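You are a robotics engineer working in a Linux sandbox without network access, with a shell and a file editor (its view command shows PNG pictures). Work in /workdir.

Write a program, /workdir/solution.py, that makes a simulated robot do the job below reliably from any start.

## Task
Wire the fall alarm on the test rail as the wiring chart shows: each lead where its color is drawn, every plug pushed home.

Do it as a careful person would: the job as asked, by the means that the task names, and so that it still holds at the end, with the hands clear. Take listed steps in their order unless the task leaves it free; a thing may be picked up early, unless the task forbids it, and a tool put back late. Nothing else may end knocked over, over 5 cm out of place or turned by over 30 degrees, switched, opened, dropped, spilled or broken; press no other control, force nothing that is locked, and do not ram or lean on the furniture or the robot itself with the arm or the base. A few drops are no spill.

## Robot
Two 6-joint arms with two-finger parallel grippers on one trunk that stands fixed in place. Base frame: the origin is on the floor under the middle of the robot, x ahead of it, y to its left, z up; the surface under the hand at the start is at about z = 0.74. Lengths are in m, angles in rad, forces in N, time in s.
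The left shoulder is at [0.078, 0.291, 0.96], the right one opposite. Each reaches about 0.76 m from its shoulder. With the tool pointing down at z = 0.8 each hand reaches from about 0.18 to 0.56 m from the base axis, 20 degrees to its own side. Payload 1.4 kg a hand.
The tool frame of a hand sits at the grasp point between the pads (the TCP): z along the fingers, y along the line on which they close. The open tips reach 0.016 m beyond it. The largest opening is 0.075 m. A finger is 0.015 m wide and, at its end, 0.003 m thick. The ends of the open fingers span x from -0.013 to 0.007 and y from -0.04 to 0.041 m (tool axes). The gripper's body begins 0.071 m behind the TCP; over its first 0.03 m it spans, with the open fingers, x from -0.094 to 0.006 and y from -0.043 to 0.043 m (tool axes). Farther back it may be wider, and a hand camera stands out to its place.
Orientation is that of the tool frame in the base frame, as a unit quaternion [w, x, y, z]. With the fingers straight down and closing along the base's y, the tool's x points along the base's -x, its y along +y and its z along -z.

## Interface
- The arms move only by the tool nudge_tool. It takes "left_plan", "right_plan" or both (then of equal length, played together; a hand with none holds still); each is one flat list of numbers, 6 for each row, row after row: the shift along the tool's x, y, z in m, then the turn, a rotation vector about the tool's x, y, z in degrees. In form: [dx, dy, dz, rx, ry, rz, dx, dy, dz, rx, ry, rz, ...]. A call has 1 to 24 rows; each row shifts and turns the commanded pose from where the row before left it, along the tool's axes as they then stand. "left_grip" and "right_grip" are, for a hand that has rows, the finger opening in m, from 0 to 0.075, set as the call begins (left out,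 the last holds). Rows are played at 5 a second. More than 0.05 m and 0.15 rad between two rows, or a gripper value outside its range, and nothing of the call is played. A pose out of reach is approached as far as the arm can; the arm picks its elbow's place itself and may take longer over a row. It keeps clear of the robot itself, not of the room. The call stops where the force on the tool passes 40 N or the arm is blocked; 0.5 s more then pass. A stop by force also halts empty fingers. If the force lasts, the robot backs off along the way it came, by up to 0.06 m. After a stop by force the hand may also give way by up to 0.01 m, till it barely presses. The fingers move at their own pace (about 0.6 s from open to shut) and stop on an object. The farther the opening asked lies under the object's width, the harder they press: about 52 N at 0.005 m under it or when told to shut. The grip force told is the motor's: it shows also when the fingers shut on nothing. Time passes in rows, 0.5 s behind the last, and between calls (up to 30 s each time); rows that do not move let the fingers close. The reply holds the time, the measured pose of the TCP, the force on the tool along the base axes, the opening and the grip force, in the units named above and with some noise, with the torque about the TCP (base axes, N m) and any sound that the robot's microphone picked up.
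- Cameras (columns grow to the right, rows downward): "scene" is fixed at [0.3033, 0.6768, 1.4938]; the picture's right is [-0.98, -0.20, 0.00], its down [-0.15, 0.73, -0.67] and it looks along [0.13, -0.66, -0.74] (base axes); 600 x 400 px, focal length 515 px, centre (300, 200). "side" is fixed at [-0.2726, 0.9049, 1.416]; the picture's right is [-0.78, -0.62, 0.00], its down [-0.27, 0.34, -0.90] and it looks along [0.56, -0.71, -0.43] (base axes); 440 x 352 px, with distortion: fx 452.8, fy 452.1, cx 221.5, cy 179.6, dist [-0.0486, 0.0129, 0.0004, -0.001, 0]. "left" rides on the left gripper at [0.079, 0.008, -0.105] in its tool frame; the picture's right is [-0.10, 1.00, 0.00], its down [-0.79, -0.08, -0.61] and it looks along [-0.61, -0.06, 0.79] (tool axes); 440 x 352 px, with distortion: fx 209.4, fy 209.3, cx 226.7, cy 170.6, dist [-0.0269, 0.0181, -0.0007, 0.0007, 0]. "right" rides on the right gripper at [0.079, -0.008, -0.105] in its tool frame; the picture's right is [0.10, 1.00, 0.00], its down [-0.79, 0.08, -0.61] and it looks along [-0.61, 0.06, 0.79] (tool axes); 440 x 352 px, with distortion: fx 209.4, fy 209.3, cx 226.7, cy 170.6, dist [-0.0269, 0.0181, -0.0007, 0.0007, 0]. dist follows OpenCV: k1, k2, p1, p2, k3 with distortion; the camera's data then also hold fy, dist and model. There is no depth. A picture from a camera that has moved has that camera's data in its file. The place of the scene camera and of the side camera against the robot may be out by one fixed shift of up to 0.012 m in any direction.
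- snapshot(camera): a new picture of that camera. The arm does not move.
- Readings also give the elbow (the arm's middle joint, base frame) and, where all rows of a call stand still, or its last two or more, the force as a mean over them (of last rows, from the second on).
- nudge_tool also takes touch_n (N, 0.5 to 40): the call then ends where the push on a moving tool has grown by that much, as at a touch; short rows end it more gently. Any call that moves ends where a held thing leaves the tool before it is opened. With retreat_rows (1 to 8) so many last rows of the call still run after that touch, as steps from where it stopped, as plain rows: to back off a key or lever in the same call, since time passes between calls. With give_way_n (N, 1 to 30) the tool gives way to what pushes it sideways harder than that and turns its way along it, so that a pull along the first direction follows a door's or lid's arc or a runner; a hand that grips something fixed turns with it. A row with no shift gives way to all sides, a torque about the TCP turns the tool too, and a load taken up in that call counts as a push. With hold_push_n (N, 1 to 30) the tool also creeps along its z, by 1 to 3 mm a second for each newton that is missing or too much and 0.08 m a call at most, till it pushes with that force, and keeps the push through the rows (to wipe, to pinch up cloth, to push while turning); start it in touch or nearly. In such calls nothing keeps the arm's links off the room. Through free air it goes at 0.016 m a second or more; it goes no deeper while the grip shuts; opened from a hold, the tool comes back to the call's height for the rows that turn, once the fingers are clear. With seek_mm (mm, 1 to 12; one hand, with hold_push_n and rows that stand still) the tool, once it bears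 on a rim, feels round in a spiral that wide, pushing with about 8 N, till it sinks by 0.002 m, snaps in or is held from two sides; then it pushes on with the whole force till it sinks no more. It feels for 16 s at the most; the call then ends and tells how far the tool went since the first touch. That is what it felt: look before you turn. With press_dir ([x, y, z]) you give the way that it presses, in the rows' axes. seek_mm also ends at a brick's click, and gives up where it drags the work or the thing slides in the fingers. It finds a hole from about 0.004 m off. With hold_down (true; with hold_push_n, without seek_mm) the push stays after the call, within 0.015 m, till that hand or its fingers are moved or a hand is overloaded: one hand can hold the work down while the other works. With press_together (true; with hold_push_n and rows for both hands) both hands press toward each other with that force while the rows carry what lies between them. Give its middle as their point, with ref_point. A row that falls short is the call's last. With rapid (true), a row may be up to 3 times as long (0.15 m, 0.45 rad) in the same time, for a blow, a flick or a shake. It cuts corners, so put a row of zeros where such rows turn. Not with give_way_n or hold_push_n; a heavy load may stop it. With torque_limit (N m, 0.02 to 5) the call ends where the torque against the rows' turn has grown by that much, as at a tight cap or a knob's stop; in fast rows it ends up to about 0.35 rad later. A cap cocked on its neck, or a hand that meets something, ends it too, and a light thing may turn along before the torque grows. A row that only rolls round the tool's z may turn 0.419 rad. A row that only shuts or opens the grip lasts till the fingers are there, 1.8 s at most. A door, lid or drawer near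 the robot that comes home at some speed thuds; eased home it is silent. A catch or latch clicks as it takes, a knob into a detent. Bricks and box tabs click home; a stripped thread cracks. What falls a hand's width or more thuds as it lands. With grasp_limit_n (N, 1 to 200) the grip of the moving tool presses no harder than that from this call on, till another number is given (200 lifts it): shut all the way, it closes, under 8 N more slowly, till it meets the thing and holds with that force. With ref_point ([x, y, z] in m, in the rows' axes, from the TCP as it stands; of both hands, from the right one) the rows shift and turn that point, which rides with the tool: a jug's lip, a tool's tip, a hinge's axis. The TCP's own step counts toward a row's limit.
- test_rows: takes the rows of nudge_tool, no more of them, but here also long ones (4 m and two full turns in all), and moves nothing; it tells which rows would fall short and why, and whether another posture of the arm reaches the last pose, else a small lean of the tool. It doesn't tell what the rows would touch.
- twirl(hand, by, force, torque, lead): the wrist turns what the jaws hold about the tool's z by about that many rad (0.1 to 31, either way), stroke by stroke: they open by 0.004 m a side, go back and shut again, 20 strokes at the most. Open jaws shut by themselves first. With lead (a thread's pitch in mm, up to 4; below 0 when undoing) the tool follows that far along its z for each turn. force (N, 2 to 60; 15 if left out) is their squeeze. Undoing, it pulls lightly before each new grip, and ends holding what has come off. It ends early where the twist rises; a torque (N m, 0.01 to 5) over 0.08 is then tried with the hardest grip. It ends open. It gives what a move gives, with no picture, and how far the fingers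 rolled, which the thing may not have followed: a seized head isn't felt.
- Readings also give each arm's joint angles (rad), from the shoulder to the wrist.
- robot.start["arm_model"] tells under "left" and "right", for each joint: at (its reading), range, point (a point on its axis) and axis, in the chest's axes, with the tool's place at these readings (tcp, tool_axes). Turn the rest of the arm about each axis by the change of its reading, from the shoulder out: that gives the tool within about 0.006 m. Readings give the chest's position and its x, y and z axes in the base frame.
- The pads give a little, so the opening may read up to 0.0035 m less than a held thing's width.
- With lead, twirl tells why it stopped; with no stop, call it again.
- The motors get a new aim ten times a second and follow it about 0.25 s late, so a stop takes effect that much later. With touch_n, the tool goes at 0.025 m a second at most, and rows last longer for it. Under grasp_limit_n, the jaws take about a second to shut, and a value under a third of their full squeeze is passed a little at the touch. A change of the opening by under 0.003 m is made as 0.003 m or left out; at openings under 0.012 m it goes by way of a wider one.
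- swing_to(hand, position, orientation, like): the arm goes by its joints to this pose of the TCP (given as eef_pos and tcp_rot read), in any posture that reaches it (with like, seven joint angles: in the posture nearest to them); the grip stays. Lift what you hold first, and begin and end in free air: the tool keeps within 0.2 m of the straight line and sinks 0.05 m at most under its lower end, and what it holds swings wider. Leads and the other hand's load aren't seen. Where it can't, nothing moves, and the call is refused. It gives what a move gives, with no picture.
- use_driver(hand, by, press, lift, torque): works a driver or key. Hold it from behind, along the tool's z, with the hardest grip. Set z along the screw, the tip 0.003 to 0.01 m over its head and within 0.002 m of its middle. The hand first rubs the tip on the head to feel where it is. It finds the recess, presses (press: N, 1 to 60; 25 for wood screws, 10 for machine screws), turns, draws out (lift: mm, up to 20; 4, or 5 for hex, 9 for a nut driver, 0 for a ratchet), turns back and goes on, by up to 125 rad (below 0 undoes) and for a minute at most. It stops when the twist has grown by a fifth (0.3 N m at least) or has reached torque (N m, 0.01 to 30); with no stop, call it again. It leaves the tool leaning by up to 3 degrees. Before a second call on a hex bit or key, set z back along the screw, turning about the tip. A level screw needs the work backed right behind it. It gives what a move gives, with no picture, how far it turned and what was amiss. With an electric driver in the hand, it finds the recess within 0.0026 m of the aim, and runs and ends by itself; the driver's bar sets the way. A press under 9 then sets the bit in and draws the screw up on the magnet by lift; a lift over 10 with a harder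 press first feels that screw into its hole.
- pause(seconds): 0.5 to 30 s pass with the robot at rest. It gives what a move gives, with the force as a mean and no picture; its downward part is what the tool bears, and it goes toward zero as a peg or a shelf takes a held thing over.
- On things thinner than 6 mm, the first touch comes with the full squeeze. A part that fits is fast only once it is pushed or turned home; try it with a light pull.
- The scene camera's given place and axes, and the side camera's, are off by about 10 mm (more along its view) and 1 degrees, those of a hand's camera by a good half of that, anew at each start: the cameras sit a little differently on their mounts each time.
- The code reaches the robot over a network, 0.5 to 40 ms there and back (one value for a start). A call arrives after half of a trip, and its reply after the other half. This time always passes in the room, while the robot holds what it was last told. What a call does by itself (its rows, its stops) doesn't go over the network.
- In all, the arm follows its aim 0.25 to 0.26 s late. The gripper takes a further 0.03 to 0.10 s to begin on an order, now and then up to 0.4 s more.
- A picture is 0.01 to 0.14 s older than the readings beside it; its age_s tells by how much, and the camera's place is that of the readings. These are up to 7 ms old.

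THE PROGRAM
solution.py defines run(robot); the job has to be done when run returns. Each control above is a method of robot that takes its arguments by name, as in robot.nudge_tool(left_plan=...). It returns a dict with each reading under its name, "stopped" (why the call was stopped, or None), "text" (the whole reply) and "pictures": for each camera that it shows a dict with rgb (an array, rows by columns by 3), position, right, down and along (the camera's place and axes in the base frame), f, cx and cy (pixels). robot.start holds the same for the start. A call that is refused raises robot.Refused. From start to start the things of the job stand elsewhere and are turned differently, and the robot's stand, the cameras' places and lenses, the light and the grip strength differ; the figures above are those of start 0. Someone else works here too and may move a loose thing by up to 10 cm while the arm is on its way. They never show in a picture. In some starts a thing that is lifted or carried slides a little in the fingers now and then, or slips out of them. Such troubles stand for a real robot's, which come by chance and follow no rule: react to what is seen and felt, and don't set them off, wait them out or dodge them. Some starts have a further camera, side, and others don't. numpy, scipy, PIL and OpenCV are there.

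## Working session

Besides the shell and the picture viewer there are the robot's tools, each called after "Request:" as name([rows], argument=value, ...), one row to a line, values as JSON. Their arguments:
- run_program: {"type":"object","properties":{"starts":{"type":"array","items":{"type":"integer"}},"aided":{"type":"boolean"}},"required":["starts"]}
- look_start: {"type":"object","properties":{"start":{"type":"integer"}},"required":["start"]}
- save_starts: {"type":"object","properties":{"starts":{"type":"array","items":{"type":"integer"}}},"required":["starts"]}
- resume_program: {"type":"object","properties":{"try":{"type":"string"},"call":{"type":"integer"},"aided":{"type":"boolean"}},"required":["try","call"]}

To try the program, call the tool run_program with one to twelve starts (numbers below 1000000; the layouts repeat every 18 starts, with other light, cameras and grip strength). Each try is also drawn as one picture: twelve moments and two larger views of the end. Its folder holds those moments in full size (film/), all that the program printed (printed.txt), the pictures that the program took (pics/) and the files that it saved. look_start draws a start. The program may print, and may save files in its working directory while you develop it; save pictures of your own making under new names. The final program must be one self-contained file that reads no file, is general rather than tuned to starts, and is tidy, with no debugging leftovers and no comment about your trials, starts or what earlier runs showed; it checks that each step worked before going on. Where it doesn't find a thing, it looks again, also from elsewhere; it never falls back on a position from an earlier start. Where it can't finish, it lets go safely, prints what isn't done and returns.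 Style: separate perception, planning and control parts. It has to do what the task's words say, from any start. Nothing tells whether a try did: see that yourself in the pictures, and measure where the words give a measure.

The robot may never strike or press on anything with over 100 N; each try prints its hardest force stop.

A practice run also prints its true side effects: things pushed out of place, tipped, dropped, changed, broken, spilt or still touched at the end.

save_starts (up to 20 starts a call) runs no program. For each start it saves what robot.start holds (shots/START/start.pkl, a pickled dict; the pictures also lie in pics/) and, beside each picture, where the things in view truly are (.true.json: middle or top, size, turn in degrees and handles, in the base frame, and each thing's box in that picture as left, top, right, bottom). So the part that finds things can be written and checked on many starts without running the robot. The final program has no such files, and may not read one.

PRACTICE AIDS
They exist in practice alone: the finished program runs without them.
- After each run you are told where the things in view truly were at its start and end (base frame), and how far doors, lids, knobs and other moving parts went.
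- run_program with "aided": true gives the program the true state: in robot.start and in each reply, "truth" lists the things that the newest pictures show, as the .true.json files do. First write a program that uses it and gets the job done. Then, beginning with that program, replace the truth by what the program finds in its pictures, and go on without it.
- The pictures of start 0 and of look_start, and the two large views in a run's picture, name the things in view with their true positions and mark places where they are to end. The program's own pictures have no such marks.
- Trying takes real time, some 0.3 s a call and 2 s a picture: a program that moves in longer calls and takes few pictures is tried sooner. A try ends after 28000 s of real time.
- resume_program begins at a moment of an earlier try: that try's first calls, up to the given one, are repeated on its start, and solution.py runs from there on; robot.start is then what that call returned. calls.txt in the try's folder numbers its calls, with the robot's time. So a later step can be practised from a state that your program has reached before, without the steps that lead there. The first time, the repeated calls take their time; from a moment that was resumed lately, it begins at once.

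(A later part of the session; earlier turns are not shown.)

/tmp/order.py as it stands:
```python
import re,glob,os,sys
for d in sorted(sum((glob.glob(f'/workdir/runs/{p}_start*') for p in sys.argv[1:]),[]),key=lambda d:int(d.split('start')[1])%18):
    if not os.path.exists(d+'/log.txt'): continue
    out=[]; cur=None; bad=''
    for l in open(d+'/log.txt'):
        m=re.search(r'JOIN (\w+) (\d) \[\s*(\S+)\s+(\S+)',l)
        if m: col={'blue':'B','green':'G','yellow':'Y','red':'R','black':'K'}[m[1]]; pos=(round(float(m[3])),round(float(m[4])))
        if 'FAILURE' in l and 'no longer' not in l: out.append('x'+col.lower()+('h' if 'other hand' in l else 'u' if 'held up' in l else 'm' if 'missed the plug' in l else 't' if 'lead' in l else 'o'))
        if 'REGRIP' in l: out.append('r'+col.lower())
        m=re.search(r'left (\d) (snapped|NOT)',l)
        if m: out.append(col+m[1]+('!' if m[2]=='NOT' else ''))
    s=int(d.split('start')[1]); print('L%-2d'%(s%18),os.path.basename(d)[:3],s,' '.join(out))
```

View /workdir/runs/025_start78/film.png

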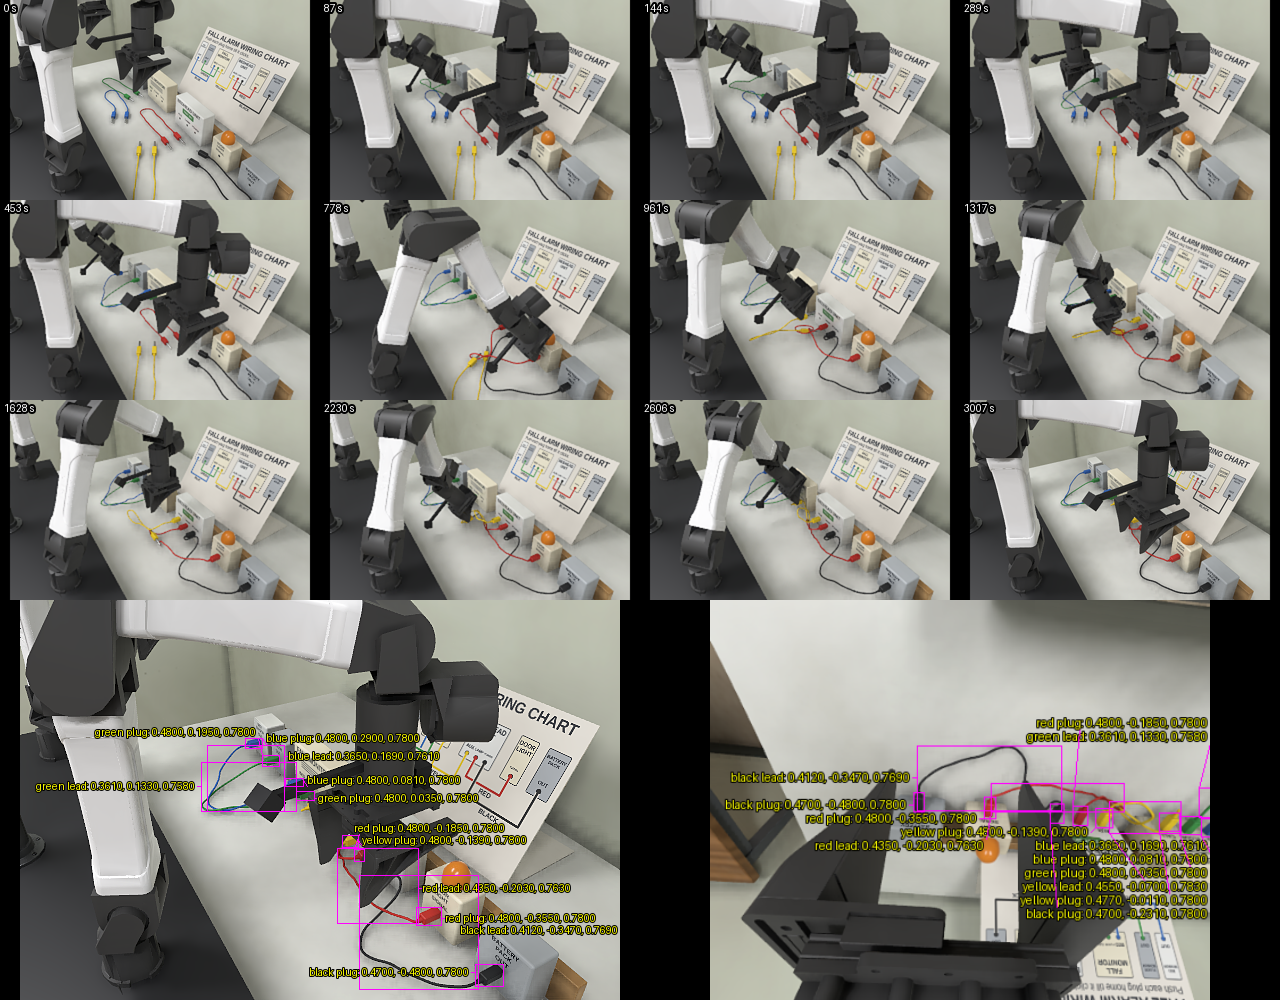

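```bash
cd /workdir && grep -v "look \|held \|seated?\|socket \|under\|tail cover\|correct\|hand off\|seen " runs/025_start78/log.txt | awk '$1>=331 && $1<=545' | cut -c1-150; grep -n "JOIN\|FAILURE\|TUG\|STALL\|PRESS\|  left \|REGRIP\|miss\b\|SEEK" runs/025_start78/log.txt | grep -v "look" | awk -F: '$2+0>785' | cut -c1-120 | cut -d: -f2-
```

```text
331 JOIN red 6 [ -36.  -108.6  -32. ] -87 t=628
333   go
333   over 6 [ -35.8 -108.2  -32. ] -88 misfit 0.04 ('right', 20, 12, 0, 0.0)
335    free [ -0.5  -0.   -1.3  -0.5 -13.6  -4.1] misfit 0.04 flat 0.05
335    lying [ 0.2  0.2  0.5 -0.3  0.   0.3] misfit 0.22
337    lying [ 0.1 -0.3 -0.  -1.   0.3  0.9] misfit 0.14
339    lying [ 0.6  0.6  0.4  0.4 -0.5 -0.7] misfit 0.27
341    closed 0.0143 [-3.6 -0.  14.3]
343   REGRIP
343   lay down at [-70.   -8.8 -32. ] -45
350    loose [ 4.  -1.   0.5] 61
352    closed 0.0143 [-2.3 -0.  16.5]
352    way out 0.07 40
358    at -18 [-19.5   1.6  -0.6   0.2   0.2   0.3] [-2.  -0.3  0.7]
360    at -0.014 [-13.9   1.8   1.4   0.6   0.7  -0. ] [-1.4  0.   0.9]
361    at -0.011 [-10.3   0.5   0.7   0.5   0.1   0.1] [-1.4 -0.1  0.8]
363    at -0.008 [-8.  -1.   0.7  1.5 -0.3  0.2] [-1.2  0.1  0.6]
364    at -0.006 [-7.9  0.9  0.6  2.  -0.2  0.5] [-1.2 -0.   0.9]
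365    at -0.005 [-7.6  0.2  0.6  2.2 -0.2  0.4] [-1.   0.1  0.9]
366    at 0.006 [-3.  -1.5 -8.1  1.6  0.9  0.3] [-4.4 -0.6  0.5]
367    push 8 3 [-3.2 -2.9 -9.2 -0.5  2.   0.1] room 23.3
369    way out 0.07 40
370    miss
373    at -18 [-20.   -1.1  -0.4  -0.1   0.4   0.1] [-0.1 -0.3  0.5]
375    at -0.014 [-17.6  -0.2  -1.5  -0.3   0.5  -0.1] [-0.7 -0.9  0.9]
376    at -0.011 [-12.1  -0.3   0.1   0.1  -0.7  -0.2] [-0.7 -0.   1. ]
378    at -0.008 [-10.4   1.3   1.5   0.1  -0.7   0.2] [-0.5  0.2  1. ]
379    at -0.006 [-7.8 -0.1  0.6  0.4 -1.2 -0.1] [-1.   0.1  1. ]
380    at 0.006 [ 5.9 -0.5  0.1 -0.3 -1.5 -0.2] [-2.  -0.3  0.3]
381    push 8 3 [15.7  0.2  0.8  0.2  0.1 -0.1] room 23.3
382    heard snap
382    push 20 6 [26.2  1.7  1.   0.1 -0.   0. ] room 13.5
383    push 17 6 [26.7  1.5  0.3 -0.5  0.5  0. ] room 11.9
384   left 6 snapped
387 JOIN red 8 [-53.1 -71.9 -32. ] 22 t=733
389   go
389   over 8 [-52.7 -71.9 -32. ] 21 misfit 0.03 ('right', 40, -6, 0, 0.0)
391    free [  2.7  -0.4  -5.7 -13.1 -29.9  -2.8] misfit 0.08 flat 0.12
391    lying [ 0.5  0.1  0.9  0.1 -1.  -0.5] misfit 0.13
393    lying [-0.2 -0.1  0.9 -0.3 -1.3 -0. ] misfit 0.28
395    lying [ 0.1 -1.4 -0.2 -0.1  0.  -0.5] misfit 0.29
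396    closed 0.0143 [-1.9 -0.  18.3]
401    at -18 [-21.1  -1.1  -3.9  -0.1   0.4  -0.1] [-0.4 -0.3  1. ]
403    at -0.014 [-14.2  -0.1   1.    0.3  -0.4   0.3] [-1.6 -0.3  0.6]
404    at -0.011 [-13.8   0.3   0.5  -1.6  -0.1   0.1] [-1.6 -0.   0.5]
406    at -0.008 [-9.1 -0.2 -0.4 -1.7  0.7  0.1] [-1.8  0.2  0.2]
407    at 0.006 [ 1.6  0.7 -0.5 -1.3  1.  -0.1] [-6.8  0.3  5.5]
408    push 8 3 [17.2 -1.1  2.7 -0.1 -1.3 -0.5] room 25.1
409    heard snap
409    push 20 6 [30.3  0.1  2.1  0.3 -1.1 -0.1] room 14.5
410    push 17 6 [30.5  0.6  0.2  0.2  0.2 -0.2] room 12.5
411   left 8 snapped
414 JOIN yellow 5 [-141.9 -133.2  -32. ] 57 t=782
416 FAILURE the plug is no longer where it was
416 JOIN yellow 5 [-122.3 -173.4  -32. ] 52 t=785
418   go
418   over 5 [-122.3 -173.4  -32. ] 52 misfit 0.04 ('right', 40, 0, 0, 0.0)
420    free [-1.1  0.1 -0.5 -1.3 -4.5 -0.4] misfit 0.07 flat 0.06
420    lying [ 0.5 -0.2 -0.6  0.6 -1.2 -0.4] misfit 0.38
422    lying [-0.6  0.1  0.5 -1.  -3.1  1.4] misfit 0.44
425    lying [-1.8 -0.7  0.7 -2.3 -3.  -6.4] misfit 0.49
427    closed 0.0143 [ 4.5  0.  12.7]
429   REGRIP
429   lay down at [-140.  -251.6  -32. ] 45
436    loose [ 8.  -2.  -0.5] 39
438    loose [-1.  -2.   0.5] 40
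440    closed 0.0143 [-1.7  0.  16.8]
440    way out 0.07 40
445   REGRIP
445   lay down at [ -50.  -206.4  -32. ] 0
452    loose [ 4.  -1.  -0.5] -11
454    closed 0.0139 [ 3.7 -0.  13.9]
459    at -18 [-14.9 -28.1   2.8  -5.3  -1.1  -3.2] [  2.1 -10.1   0.8]
461    at -0.014 [-15.5 -23.3  -0.9  -4.4  -0.6  -2.4] [  2.  -13.2   0.8]
462    at -0.011 [-12.4 -20.1  -1.2  -2.4  -0.7  -2.2] [  2.3 -15.8   0.9]
464    at -0.008 [-10.  -16.2   0.2   0.1  -1.8  -2. ] [  3.  -17.8   0.6]
465    STOP right stopped in row 7 (right hand): the arm was blocked; the commanded pose [  3.1 -19.5   1.1]
465    at -0.006 [ -8.9 -28.6  -2.3  -0.1  -1.5  -3.1] [  3.1 -19.5   1.1]
466    at -0.005 [ -9.7 -26.1  -3.6   0.7  -0.5  -2.6] [-0.8 -6.6 -0.4]
467    at -0.004 [ -4.8 -22.2  -1.2   2.    0.4  -2.1] [ -0.8 -10.2   0.2]
468    at 0.006 [ -2.2 -18.3  -7.6   0.6   1.5  -1.4] [ -0.6 -14.6  -0.1]
469    push 8 3 [ -0.2 -20.1  -8.4  -0.3   2.1  -0.1] room 6.5
471    way out 0.07 40
472    miss
475    at -18 [-26.  -19.5   1.9  -4.9   1.4  -4.1] [  5.  -20.    0.2]
475   lay down at [ -50.  -206.4  -32. ] 0
479    STOP right stopped in row 17 (right hand): the arm was blocked; the commanded pos [-1.3  2.3  0.1]
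482 FAILURE the lead is caught on something
482 JOIN yellow 5 [ -50.  -206.4  -32. ] 0 t=905
484 FAILURE the plug is no longer where it was
484 JOIN yellow 5 [-100.7 -200.7  -32. ] -61 t=909
486   go
486   over 5 [-100.9 -200.2  -32. ] -61 misfit 0.03 ('right', 40, 0, 0, 0.0)
488    free [-1.9  0.1  0.2  5.1 -3.2 -0.1] misfit 0.07 flat 0.07
488    lying [-0.3 -0.1 -0.7 -1.1 -1.6  0.4] misfit 0.28
490    lying [ 0.6 -0.2 -0.9  0.7 -0.5  1. ] misfit 0.20
492    lying [ 0.6 -0.9  0.5 -1.1 -0.8 -1.1] misfit 0.42
493    closed 0.0139 [-2.9 -0.  17. ]
493    way out 0.07 40
499    at -18 [-17.2   4.1   1.6   0.5  -0.    0.4] [-0.3 -0.1  0.6]
501    at -0.014 [-15.7   3.3   1.2   2.7  -0.3   0.8] [-0.3  0.3  0.9]
502    at -0.011 [-14.7  -0.4  -1.2   3.4   0.3   0.5] [-1.  -0.3  0.9]
504    at -0.008 [-10.9   0.5   1.1   4.3  -1.1   0.5] [-0.7  0.3  1.1]
505    at -0.006 [-10.   -1.   -0.1   5.4  -0.5   0.5] [-0.5 -0.1  0.9]
506    at -0.005 [-8.9 -0.8 -1.1  5.5 -0.7  0.4] [-0.9 -0.2  0.9]
507    at -0.004 [-7.5 -0.1 -0.7  5.7 -1.   0.4] [-0.9  0.1  0.8]
508    at 0.006 [-1.9  0.9 -4.9  4.   1.7  0.9] [-3.8 -0.9  0.7]
509    push 8 3 [-2.1  2.1 -7.3 -0.7  2.3  0.6] room 28.0
511    way out 0.07 40
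512    miss
515    at -18 [-15.6   2.5   2.3   0.3  -0.8   0.3] [ 0.1 -0.2  1.4]
517    at -0.014 [-15.5  -0.2   1.6  -0.3  -0.8   0.1] [-0.4 -0.4  0.8]
518    at -0.011 [-14.1  -0.5  -0.7  -0.2  -1.   -0.1] [ 0.1 -0.3  1.4]
520    at -0.008 [-14.5  -0.1  -1.7  -0.1  -0.8   0.2] [-0.6 -0.2  1. ]
521    at -0.006 [-13.3   0.3  -1.1   0.   -1.1   0.1] [-0.7 -0.   1.3]
522    at -0.005 [-6.7 -1.6 -0.6  2.8 -1.  -0.1] [-0.6  0.1  1.2]
523    at -0.004 [-6.2  1.3  0.3  3.1 -1.2  0.2] [-0.5 -0.7  0.6]
524    at 0.006 [-0.7  2.  -4.3  2.8 -0.1  0.9] [-5.2 -1.1  2. ]
525    push 8 3 [-1.5  4.  -8.5 -0.5  2.7  0.6] room 30.0
527    way out 0.07 40
528    miss
531    at -18 [-16.6   2.8  -1.    0.1  -0.1   0.2] [-0.2  0.6  1.1]
533    at -0.014 [-15.    0.9   0.1   1.6   0.5   0.4] [-0.1  0.6  1.2]
534    at -0.011 [-14.8  -0.1  -0.1   1.7   0.6   0.4] [-0.4  0.8  1. ]
536    at -0.008 [-10.   -0.2   0.3   2.3  -0.3   0.1] [-0.5  0.4  0.8]
537    at 0.006 [ 0.1  0.  -0.2  1.7 -0.4  0.2] [-7.9 -1.1  5.6]
538    push 8 3 [15.9  2.5  2.   0.7 -1.2 -0.3] room 26.2
539    heard snap
539    push 20 6 [28.4  2.3  1.5 -0.5 -0.7 -0.3] room 13.8
540    push 17 6 [29.6 -0.3  0.8 -1.1  0.2 -0. ] room 11.5
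541   left 5 snapped
544 JOIN yellow 4 [-33.3 -76.3 -32. ] -62 t=1021
798 FAILURE the plug had to be drawn out by its lead
800 JOIN yellow 4 [-79.7 -43.7 -32. ] -5 t=1549
822 FAILURE the plug has to be taken in another grip
822 JOIN yellow 4 [-111.3  -91.6  -32. ] -102 t=1592
838 FAILURE the fingers are held up
838 JOIN yellow 4 [-118.3  -83.5  -32. ] 111 t=1619
841 TUG yellow (('right', 0, 0.0, 0, 0.0), array([370.6, -22.9]), array([330.6,  46.4]))
850 FAILURE the fingers have missed the lead
850 JOIN yellow 4 [-109.   -74.6  -32. ] -96 t=1646
883    miss
905    STALL
907   REGRIP
941    STALL
948 FAILURE a lead is in the way of the plug
948 JOIN yellow 4 [-71.7  54.9 -32. ] -31 t=1853
984    STALL
986   REGRIP
1011    miss
1030    STALL
1037 FAILURE a lead is in the way of the plug
1037 JOIN yellow 4 [-86.8  83.8 -32. ] -48 t=2046
1076    STALL
1091    miss
1114    STALL
1121 FAILURE a lead is in the way of the plug
1121 JOIN yellow 4 [-89.5  27.  -32. ] 20 t=2234
1148    miss
1171    STALL
1173   REGRIP
1198    miss
1212    miss
1236    STALL
1243 FAILURE a lead is in the way of the plug
1243 JOIN yellow 4 [-115.2   43.4  -32. ] 3 t=2492
1271    miss
1291   left 4 NOT SNAPPED
1294 PRESS 4 0.001
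1310   left 4 NOT SNAPPED
1314 PRESS 4 0.001
1331   left 4 NOT SNAPPED
1335 PRESS 4 0.004
1352   left 4 NOT SNAPPED
1356 PRESS 4 0.001
1368 FAILURE the fingers do not close flat on the plug
1369 PRESS 4 0.001
1385   left 4 NOT SNAPPED
1389 PRESS 4 0.002
1405   left 4 NOT SNAPPED
1417 PRESS 7 0.001
1428   left 7 snapped
1431 PRESS 9 0.0005
1442   left 9 snapped
1454 PRESS 2 0.0005
1465   left 2 snapped
1468 PRESS 3 0.0005
1480   left 3 snapped
```

```bash
cd /workdir && cat /tmp/full.py | head -30; python3 /tmp/full.py 4 025_start78:333,343,350,356,387,389,399,416,418,429,443,457,484,497,544,546
```

```text
import sys,pickle,cv2,numpy as np
ims=[]
for spec in sys.argv[2:]:
    run,calls=spec.split(':'); L=pickle.load(open(f'/workdir/runs/{run}/log.pkl','rb'))
    for c in map(int,calls.split(',')):
        while not L[c][2].get('pictures'): c-=1
        im=np.ascontiguousarray(list(L[c][2]['pictures'].values())[0]['rgb'][::-1,::-1]).astype(np.uint8)
        cv2.putText(im,f'{run[-2:]} {c}',(4,345),0,0.5,(255,0,255),1); ims.append(im)
n=int(sys.argv[1]); ims+=[np.zeros_like(ims[0])]*(-len(ims)%n)
cv2.imwrite('/workdir/v/m.png',np.vstack([np.hstack(ims[i:i+n]) for i in range(0,len(ims),n)])[...,::-1])
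```

View /workdir/v/m.png

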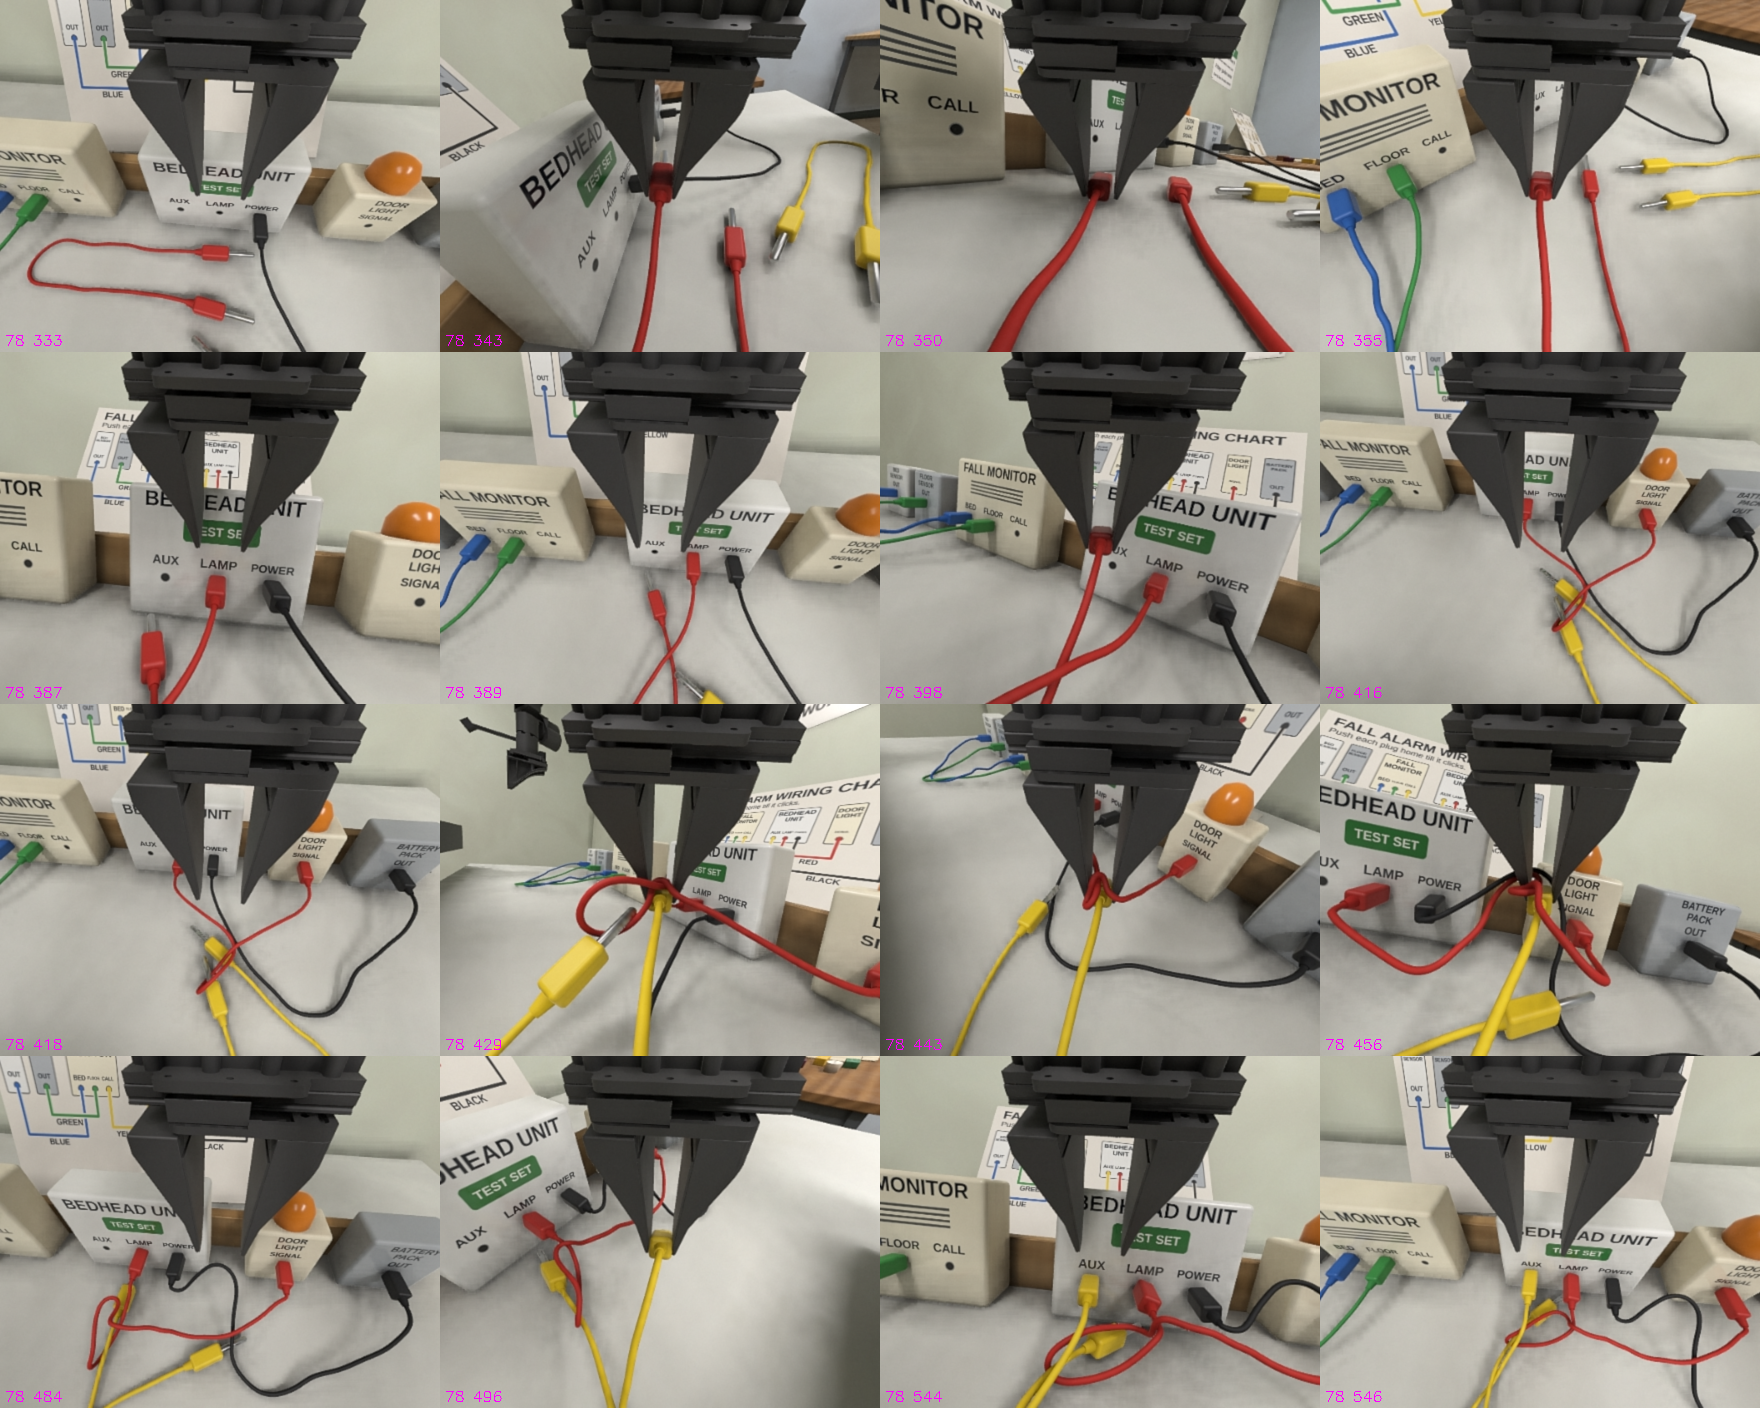

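```bash
cd /workdir && python3 /tmp/full.py 4 025_start78:840,852,854,864,867,872,888,907,922,948,950,968,1037,1243,1294,1415; grep -v "look \|held \|seated?\|socket \|under\|tail cover\|correct\|hand off\|seen " runs/025_start78/log.txt | awk '$1>=850 && $1<=910' | cut -c1-150
```

```text
850 FAILURE the fingers have missed the lead
850 JOIN yellow 4 [-109.   -74.6  -32. ] -96 t=1646
854   go
854   over 4 [-104.4  -73.6  -32. ] -97 misfit 0.08 ('left', 40, 0, 0, 0.0)
857    free [  3.3  -4.1   5.3 -27.2 -10.6  -7.8] misfit 0.14 flat 0.22
857    lying [-0.  -0.6  2.6 -0.2 -1.8  2. ] misfit 0.41
859    lying [ 0.4  0.   2.2 -1.6  0.6 -0. ] misfit 0.57
863    lying [-3.3 -1.8 -1.3 -0.3 -1.8  9.9] misfit 0.56
865    closed 0.0143 [ 1.7 -0.  15.4]
865    way out 0.07 40
871    at -18 [-16.7   7.7   7.6   1.   -0.7   0.3] [-0.7 -0.7  1.1]
873    at -0.014 [-14.4   4.8  -1.6  -1.3  -0.    0. ] [-0.6 -0.3  0.7]
874    at -0.011 [-12.4   1.   -0.7  -2.2  -0.5  -0.2] [-0.4 -0.1  0.8]
876    at -0.008 [-11.4   1.4  -1.   -2.2  -0.4  -0.3] [-1.   0.3  0.8]
877    at -0.006 [-7.8  0.8 -0.7 -3.3 -0.3 -0.2] [-1.2  0.5  0.4]
878    at -0.005 [-7.  -0.4  0.  -3.5 -0.6 -0.3] [-1.1  0.1  0.8]
879    at 0.006 [-2.3 -1.2 -2.4 -6.1  1.1 -0.9] [-0.7 -0.5  1.1]
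880    push 8 3 [-2.2 -1.7 -5.5  0.2  1.3 -0.5] room 28.2
882    way out 0.07 40
883    miss
886    at -18 [-18.    0.6   4.6   0.1  -0.2   0.1] [-0.9  0.5  0.6]
888    at -0.014 [-13.5  -0.8   1.5  -0.4  -0.8  -0.1] [-0.8  0.   0.8]
889    at -0.011 [-12.3   0.9  -0.5  -0.8  -0.2   0.1] [-0.5  0.1  0.9]
891    at -0.008 [-11.1  -0.1  -0.5  -1.   -0.2  -0.3] [-0.7 -0.2  0.5]
892    at -0.006 [-6.1 -1.1  0.9 -2.2 -0.4 -0.1] [-0.5 -0.5  0.6]
893    at -0.005 [-4.9  0.9 -0.6 -2.8  0.1  0.1] [-0.6 -0.   0.1]
894    at -0.004 [-4.9  1.  -0.7 -2.8  0.1  0.1] [-0.8  0.2  0.6]
895    at 0.006 [-1.3 -0.5 -2.5 -4.2  1.1 -1. ] [-1.5 -1.1  1.7]
896    push 8 3 [ 9.5  0.4  3.9  0.7 -1.1  0.4] room 27.1
896    caught
897    push 20 6 [23.9 -0.7  0.6  0.1 -1.   0.1] room 19.5
898    push 20 10 [26.3  1.3  0.1  0.9 -0.5 -0.1] room 16.3
899    push 20 15 [26.6  1.2 -0.2  0.8 -0.4 -0.4] room 16.0
900    push 4 0 [24.5  0.5  0.2 -1.  -0.8  0.1] room 18.6
901    push 12 0 [18.7  1.1 -0.1 -1.2 -0.1  0. ] room 23.0
902    push 20 0 [-1.3  4.8 -7.6  0.3  2.7 -1.1] room 21.9
904    way out 0.07 40
905    STALL
907   REGRIP
907   lay down at [-70.   69.8 -32. ] 0
```

View /workdir/v/m.png

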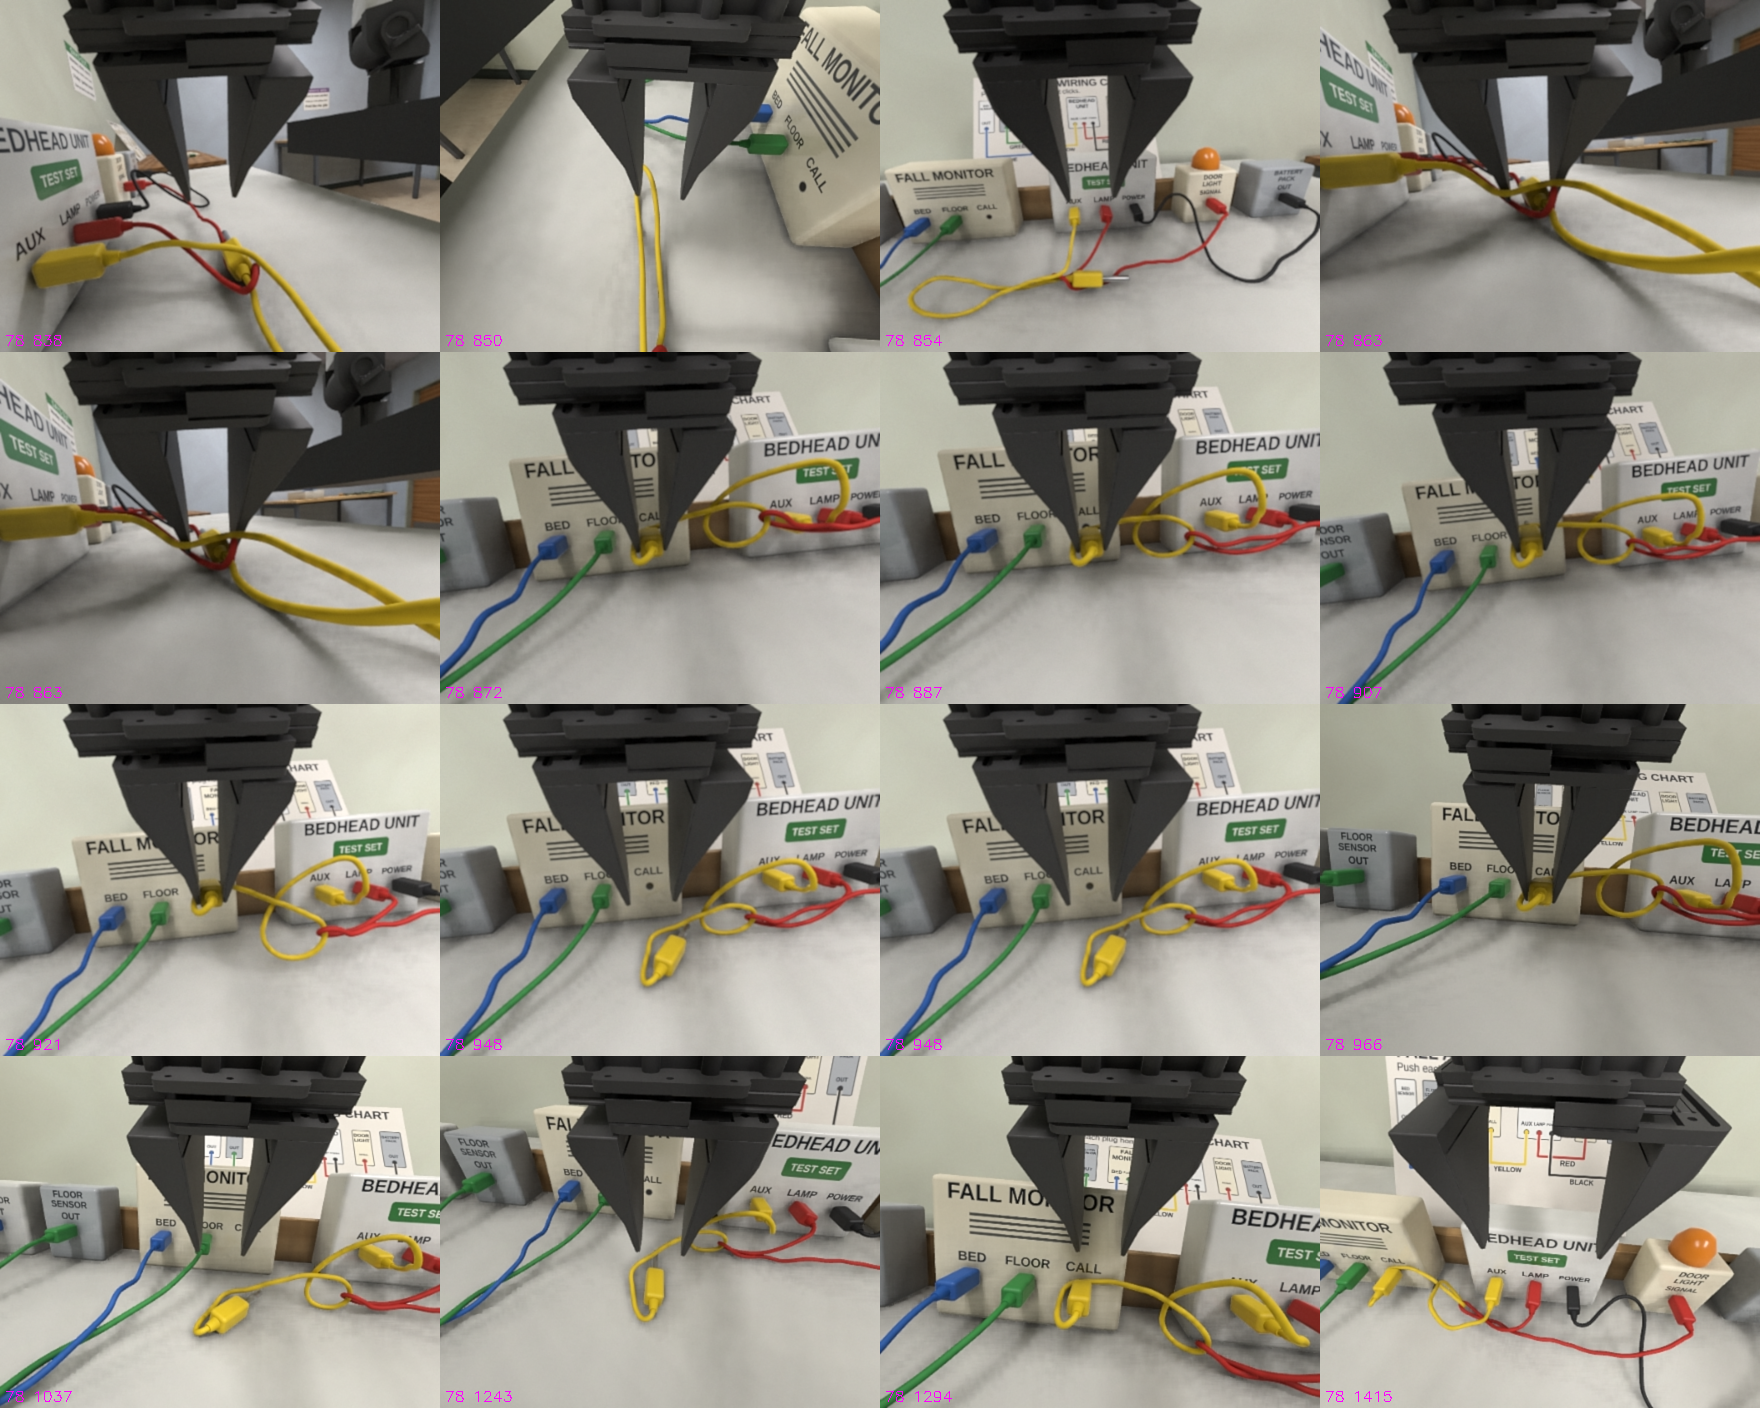

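```bash
cd /workdir && for s in 105 106 79; do echo == $s; grep "JOIN\|FAILURE\|TUG\|STALL\|PRESS\|  left \|REGRIP\|SEEK\|lay down" runs/025_start$s/log.txt | grep -v "look" | sed 's/array//g; s/  */ /g; s/ -32. \]/]/' | cut -c1-70 | tr '\n' '|' ; echo; done
```

```text
== 105
24 JOIN green 3 [-35.2 158.8] -82 t=44|54 left 3 snapped|57 JOIN green 1 [-85. 152. -32.] -83 t=122|85 left 1 snapped|88 JOIN blue 2 [-170.3 114.1] -125 t=182|90 JOIN black 7 [-143.7 -165.9] 99 t=186|121 left 7 snapped|124 JOIN black 9 [-191.4 -171.9] 97 t=252|164 left 9 snapped|167 JOIN red 8 [-56.6 -33.2 -31.9] -114 t=332|182 lay down at [-115. 64.8 -31.9] 15|190 FAILURE the plug has to be taken by the other hand|190 JOIN red 6 [-103.4 -10.4 -31.9] -107 t=377|220 left 6 snapped|223 JOIN red 8 [-60.2 -4.9 -31.9] 65 t=438|252 left 8 snapped|255 JOIN yellow 5 [-163.4 -60.1 -31.9] 144 t=501|257 FAILURE the plug is no longer where it was|257 JOIN yellow 5 [-143. -149.7 -31.9] -105 t=506|272 REGRIP|272 lay down at [-115. -120.7 -31.9] -90|283 REGRIP|283 lay down at [-115. -70.7 -31.9] -90|295 REGRIP|295 lay down at [-115. -20.7 -31.9] -90|307 FAILURE the fingers have missed the plug|307 JOIN yellow 4 [-115. -20.8 -31.9] -90 t=593|333 left 4 snapped|336 JOIN yellow 5 [-200.6 -113.1 -31.9] 145 t=651|353 FAILURE the fingers are held up|353 JOIN yellow 5 [-193.1 -104.2 -31.9] -164 t=687|356 JOIN yellow 5 [ -0.3 69.9 -31.9] -85 t=696|358 FAILURE the plug is no longer where it was|358 JOIN yellow 5 [-194.1 -105.4 -31.9] -165 t=702|360 TUG yellow (('left', 0, 0.0, 0, 0.0), ([380.5, -58.5]), ([394.4, 2|373 FAILURE the plug had to be drawn out by its lead|373 JOIN yellow 5 [-199.7 -37.7 -31.9] -179 t=736|386 lay down at [-200. -38. -31.9] -105|393 FAILURE the plug has to be taken in another grip|393 JOIN yellow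 5 [-204.4 -41. -31.9] -151 t=776|407 REGRIP|407 lay down at [-200. -18.5 -31.9] -135|419 REGRIP|419 lay down at [-170. 26.6 -31.9] -120|431 FAILURE the fingers have missed the plug|431 JOIN yellow 5 [-205.2 -6.7 -31.9] -157 t=846|445 REGRIP|445 lay down at [-170. 20.4 -31.9] -120|475 left 5 snapped|478 JOIN blue 0 [-172.4 115.1 -31.9] -124 t=937|491 REGRIP|491 lay down at [-170. 90.5 -31.9] -105|516 left 0 snapped|519 JOIN blue 2 [-210. 145.1 -31.8] -127 t=1008|531 REGRIP|531 lay down at [-200. 171.8 -31.8] -105|557 left 2 snapped|
== 106
24 JOIN green 1 [-24.8 177.4 -31.9] -101 t=45|40 REGRIP|40 lay down at [-140. 253.2] -90|86 REGRIP|86 lay down at [-50. 272.6 -31.9] 0|114 left 1 snapped|117 JOIN green 3 [-72.3 186.8] -101 t=226|147 left 3 snapped|150 JOIN blue 0 [-163.2 122.2] -112 t=287|178 left 0 snapped|181 JOIN blue 2 [-210.3 140.8 -31.9] -112 t=345|210 left 2 snapped|213 JOIN black 9 [-151.5 -207.5 -31.9] 93 t=405|238 left 9 snapped|241 JOIN black 7 [-196.9 -206.5 -31.8] 92 t=461|243 FAILURE the plug is no longer where it was|243 JOIN black 7 [-162.5 -270.8 -31.8] 52 t=465|271 left 7 snapped|274 JOIN red 6 [-55.9 -17.4 -31.8] -110 t=521|290 lay down at [-115. 84.1 -31.8] 0|297 FAILURE the plug has to be taken by the other hand|297 JOIN red 6 [-111.7 84.1 -31.8] -8 t=569|335 left 6 snapped|338 JOIN red 8 [-115.3 4.9 -31.8] -39 t=649|363 left 8 snapped|366 JOIN yellow 5 [-107.4 -238.9 -31.8] 112 t=703|381 FAILURE the fingers are held up|381 JOIN yellow 5 [-156.1 -245.7 -31.8] 116 t=727|396 REGRIP|396 lay down at [-170. -243.1 -31.8] 90|423 left 5 snapped|426 JOIN yellow 4 [-105.5 -247.5 -31.8] 118 t=809|428 TUG yellow (('right', 0, 0.0, 180, 0.0), ([ 385.3, -310.2]), ([ 39|437 FAILURE the fingers have missed the lead|437 JOIN yellow 4 [ -98.9 -251.1 -31.8] 98 t=830|452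 FAILURE the fingers are held up|474 JOIN yellow 4 [ -99. -245.4 -31.8] 97 t=892|477 TUG yellow (('right', 0, 0.0, 0, 0.0), ([ 385.7, -315.5]), ([ 345.|488 FAILURE the plug had to be drawn out by its lead|488 JOIN yellow 4 [ -89.5 -308.9 -31.8] 47 t=921|515 left 4 snapped|528 PRESS 7 0.0005|539 left 7 snapped|542 PRESS 9 0.001|553 left 9 snapped|
== 79
24 JOIN green 1 [-46.9 217.1] -96 t=42|54 left 1 snapped|57 JOIN green 3 [-94.8 223.6] -97 t=115|82 left 3 snapped|85 JOIN blue 2 [-150.7 143.7 -31.9] -68 t=164|126 left 2 snapped|129 JOIN blue 0 [-197.7 126.2 -31.9] -68 t=244|156 left 0 snapped|159 JOIN black 9 [ -83.3 -245.9 -31.9] 105 t=300|172 REGRIP|172 lay down at [-115. -174.2 -31.9] 90|196 left 9 snapped|199 JOIN black 7 [-10.5 131.3 -31.9] 70 t=370|202 FAILURE the plug is no longer where it was|202 JOIN red 6 [ -86.5 -121.6 -31.9] -78 t=379|231 left 6 snapped|234 JOIN red 8 [ -40.4 -114.7] -56 t=441|246 FAILURE the plug has slipped out|246 JOIN black 7 [ -61.7 -264.7] 58 t=462|248 JOIN red 8 [ -34.6 -123.1] -55 t=466|260 FAILURE the plug has slipped out|260 JOIN black 7 [ -61.7 -264.9] 58 t=487|262 JOIN red 8 [ -30.2 -133.6] -53 t=492|264 TUG red (('right', 20, 0.0, 180, 0.0), ([ 395.5, -134.8]), ([355.5|274 FAILURE the right arm was stopped|274 JOIN yellow 5 [-144.2 -44.1] 93 t=515|319 left 5 snapped|322 JOIN yellow 4 [-194.7 -46.3] 93 t=608|324 FAILURE the plug is no longer where it was|324 JOIN yellow 4 [-186.4 34.9] 65 t=612|351 left 4 snapped|354 JOIN black 7 [ -60.8 -264.5] 58 t=664|381 left 7 snapped|405 JOIN red 8 [ -36. -139.3] -42 t=750|419 FAILURE the fingers are held up|419 JOIN red 8 [ -35.8 -138.3] -42 t=772|421 TUG red (('right', 0, 0.0, 0, 0.0), ([ 385.7, -153.5]), ([ 310.5, |434 FAILURE the plug had to be drawn out by its lead|434 JOIN red 8 [ -72.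 -104.7] -52 t=805|448 REGRIP|448 lay down at [ -50. -272.8] 0|477 lay down at [ -50. -272.8] 0|484 FAILURE the lead is caught on something|484 JOIN red 8 [ -42.6 -272.9] -7 t=887|486 FAILURE the plug is no longer where it was|486 JOIN red 8 [ -36.2 -218.3] 23 t=890|499 FAILURE the fingers are held up|499 JOIN red 8 [ -58.2 -218.] 32 t=907|501 TUG red (('right', 0, 0.0, 0, 0.0), ([ 362.9, -278.8]), ([ 282.9, |509 FAILURE the right arm was stopped|509 JOIN red 8 [ -57.5 -217.8] 30 t=924|537 left 8 snapped|550 PRESS 7 0.0005|563 left 7 snapped|
```

```bash
cd /workdir && for s in 77 80 76; do echo == $s; grep "JOIN\|FAILURE\|TUG\|STALL\|PRESS\|  left \|REGRIP\|SEEK\|lay down" runs/025_start$s/log.txt | grep -v "look" | sed 's/array//g; s/  */ /g; s/ -3[12]\.[0-9]* *\]/]/; s/ t=[0-9]*//; s/FAILURE the/F/; s/REGRIP/RG/; s/lay down at/ld/; s/ snapped//' | cut -c1-50 | tr '\n' '|' ; echo; done; python3 /tmp/order.py 024 023 022 | cut -c1-170
```

```text
== 77
24 JOIN black 9 [ -46.5 -250.8] 98|37 RG|37 ld [-140. -275.7] 105|63 left 9|66 JOIN black 7 [ -92.7 -257.5] 99|68 F plug is no longer where it was|68 JOIN black 7 [ -98.8 -308.] 80|94 left 7|97 JOIN green 1 [-92.8 224.3] -96|142 left 1|145 JOIN green 3 [-47. 221.4] -80|147 JOIN red 6 [-26.6 18.3] -87|178 left 6|181 JOIN red 8 [-76.6 15.2] -87|193 ld [-70. -49.2] 0|200 F plug has to be taken by the other hand|200 JOIN red 8 [-61.4 -43.3] -30|213 F fingers are held up|213 JOIN red 8 [-59.9 -44.2] -30|215 TUG red (('left', 0, 0.0, 180, 0.0), ([339.5, |227 F plug had to be drawn out by its lead|227 JOIN red 8 [-89.5 -55.7] 4|239 RG|239 ld [-90. -82.5] 0|251 RG|251 ld [ -90. -132.5] 0|265 RG|265 ld [ -70. -278.9] 0|277 ld [ -70. -278.9] 0|284 F plug does not stay right in the fingers|284 JOIN red 8 [ -63.8 -272.7] -18|309 left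 8|312 JOIN blue 2 [-117.3 56.1] -92|315 JOIN green 3 [-70.4 219.4] -90|331 RG|331 ld [-70. 138.5] 0|348 F fingers have missed the plug|348 JOIN green 3 [-33.9 134.7] -45|391 left 3|394 JOIN blue 0 [-117.7 55.7] -92|418 left 0|421 JOIN blue 2 [-166.9 57.9] -101|445 left 2|448 JOIN yellow 5 [-155.5 -132.8] 70|476 left 5|479 JOIN yellow 4 [-216.4 -76.3] 73|481 F plug is no longer where it was|481 JOIN yellow 4 [-228.7 -28.] 87|494 ld [-90. -31.4] 15|501 F plug has to be taken by the other hand|501 JOIN yellow 4 [-78.8 -26.5] 18|513 RG|513 ld [-90. -27.4] 15|525 F fingers have missed the plug|525 JOIN yellow 4 [-63.7 -22.3] 17|537 RG|537 ld [-90. 27.9] 15|567 left 4|
== 80
24 JOIN black 9 [ -33.6 -243.3] 66|49 left 9|52 JOIN green 3 [-34.2 155.7] -93|65 RG|65 ld [-170. 256.4] -90|97 RG|97 ld [-90. 37.4] 0|109 F fingers have missed the plug|109 JOIN red 6 [ -23.6 -108.9] -90|124 RG|124 ld [-170. -183.5] -60|150 left 6|153 JOIN red 8 [ -76.7 -108.5] -91|178 left 8|181 JOIN black 7 [ -77.9 -221.9] 55|207 left 7|210 JOIN yellow 5 [-188.1 -61.4] 96|212 JOIN yellow 5 [-156.3 -132.9] 126|226 F fingers are held up|226 JOIN yellow 5 [-197.9 -80.6] 98|254 left 5|257 JOIN yellow 4 [-156.4 -132.8] 126|259 TUG yellow (('right', 0, 0.0, 180, 0.0), ([ 30|270 F plug had to be drawn out by its lead|270 JOIN yellow 4 [-161.2 -76.8] 105|285 F fingers are held up|285 JOIN yellow 4 [-161.1 -77.2] 105|288 TUG yellow (('right', 0, 0.0, 0, 0.0), ([ 366.|299 F plug had to be drawn out by its lead|299 JOIN yellow 4 [-180.5 -104.9] 129|360 left 4|363 JOIN green 3 [-130.4 -160.9] -83|366 JOIN green 3 [-47. 159.6] 16|393 left 1|396 JOIN green 3 [-129.5 -161.4] -83|398 F plug is no longer where it was|398 JOIN green 3 [-129.6 -99.8] -88|424 left 3|427 JOIN blue 2 [-136.5 92.3] -119|441 F fingers are held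 up|441 JOIN blue 2 [-139.1 98.1] 101|445 TUG blue (('left', 0, 0.0, 180, 0.0), ([350.2,|458 F plug had to be drawn out by its lead|458 JOIN blue 2 [-181.6 146.] 131|474 F fingers have missed the plug|474 JOIN blue 2 [-174.9 140.6] -62|508 STALL|510 RG|510 ld [-70. 183.5] 0|521 RG|521 ld [-115. 183.4] 0|547 left 2|550 JOIN blue 0 [-112.2 90.] 95|566 F fingers are held up|566 JOIN blue 0 [-109.1 102.8] 114|569 TUG blue (('left', 0, 0.0, 180, 0.0), ([418.1,|581 F plug had to be drawn out by its lead|581 JOIN blue 0 [-170.9 121.4] -134|593 RG|593 ld [-200. 95.3] -105|618 left 0|630 PRESS 8 0.0005|641 left 8|654 PRESS 6 0.0005|665 left 6|
== 76
24 JOIN green 1 [-43.9 206.5] -70|52 left 1|55 JOIN green 3 [-90.8 191.6] -71|82 left 3|85 JOIN blue 2 [-113.3 46.7] -102|116 left 2|119 JOIN blue 0 [-82.3 97.] -96|131 F fingers are held up|131 JOIN blue 0 [-85.6 101.3] -93|133 TUG blue (('left', 0, 0.0, 180, 0.0), ([422.6,|144 F plug had to be drawn out by its lead|144 JOIN blue 0 [-118. 160.5] -82|171 left 0|174 JOIN black 9 [ -37.7 -233.5] 54|200 left 9|203 JOIN black 7 [ -79.6 -196.1] 50|230 left 7|233 JOIN yellow 5 [-125.9 -130.3] 100|235 JOIN red 6 [-59.4 50.8] -83|264 left 6|267 JOIN red 8 [-113.8 57.1] -87|269 F plug is no longer where it was|269 JOIN red 8 [-90.4 -26.3] 43|312 left 8|315 JOIN yellow 5 [-126.1 -130.3] 100|345 left 5|348 JOIN yellow 4 [-160. -193.3] 78|363 ld [-200. -205.] 75|370 F right arm is blocked|370 JOIN yellow 4 [-161.7 -182.6] 70|397 left 4|410 PRESS 7 0.001|422 left 7|
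L2  024 56 R6 R8 Y5 Y4 rk rk xkm K9 rk xkm rk xkm rg rg rg xgo G1 G3 B2 B0 rk xkm xkt xkt xko xkt rk rk rk xko rk xkm K7
L3  024 57 G1 G3 K9 K7 xrh R6 R8 Y5 Y4 B2 B0
L4  024 58 G1 G3 K9 K7 xrh rr rr R6 B2 xbu xbt xbo rb B0 Y5 Y4 xru xrt xru xrt xru xrt R8
L7  024 61 G1 G3 R6 xro R8 B2 B0 rk xko rk xko rk K9 K7 ry Y5 Y4
L9  023 63 G1 K7 xku xkt xru G3 R8 xrt R6 xko xko xkt xko rk rk rk xko rk K9 Y5 Y4 B2 B0 K7
L10 024 64 G1 G3 K9 rk K7 xro xro B2 B0 Y5 Y4 rr xrm rr R6 xrh R8 R7
L11 024 65 G1 rg G3 B2 B0 xrh xru xrh R6 rr rr R8 K9 K7 Y5 Y4
L12 024 66 rk K9 R6 xrh R8 K7 Y5 Y4 rg G1 G3 B2 B0
L13 024 67 R6 K9 K7 R8 rg G1 G3 xyo xbu xyu rb rb xbm rb B2 B0 xyt Y5 Y4
L14 024 68 G1 K9 K7 R6 G3 R8 B2 B0 xyu Y5 xyt ry Y4! Y4
L15 024 87 
L15 023 69 Y4 xym rr rr rr R6 xro rr rr xrm xro rr xro ry ry ry xyo Y5 K9 K7 rr xrm xrt rb B0 G3 G1 rb B2 xrt xro xrt xrh xro xro xrt xro xro xrt xrm rr xrm xro rr xrm R8
L15 022 51 rr rr xrm K7 K9 Y4 Y5 rr xro R6 G3 G1 rb B2! B2! B0 rr R8! R8! R8! R2! R1! R2! R8!
L16 024 88 rg xgo Y4 ry xym K9 K7 ry Y5 G1 G3 B0 B2 xrh xrh rr R6 rr R8
L16 023 70 xrh rg G1 G3 R6 xru xrt R8 xko Y4 xym Y5 B2 B0 xku xkt K7 K9
L16 022 52 rg G1 xrh rr R6 R8 G3 K9 K7 Y5 xyo xyt rb B2 B0 xyt ry xyo xyu xyt xyo xyt xyu xyt xyo xyt Y4 Y7! Y7!
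L17 024 71 K9 G3 xbu G1 xrh K7 R8 R6 Y5 Y4 B2 xbt B0
```

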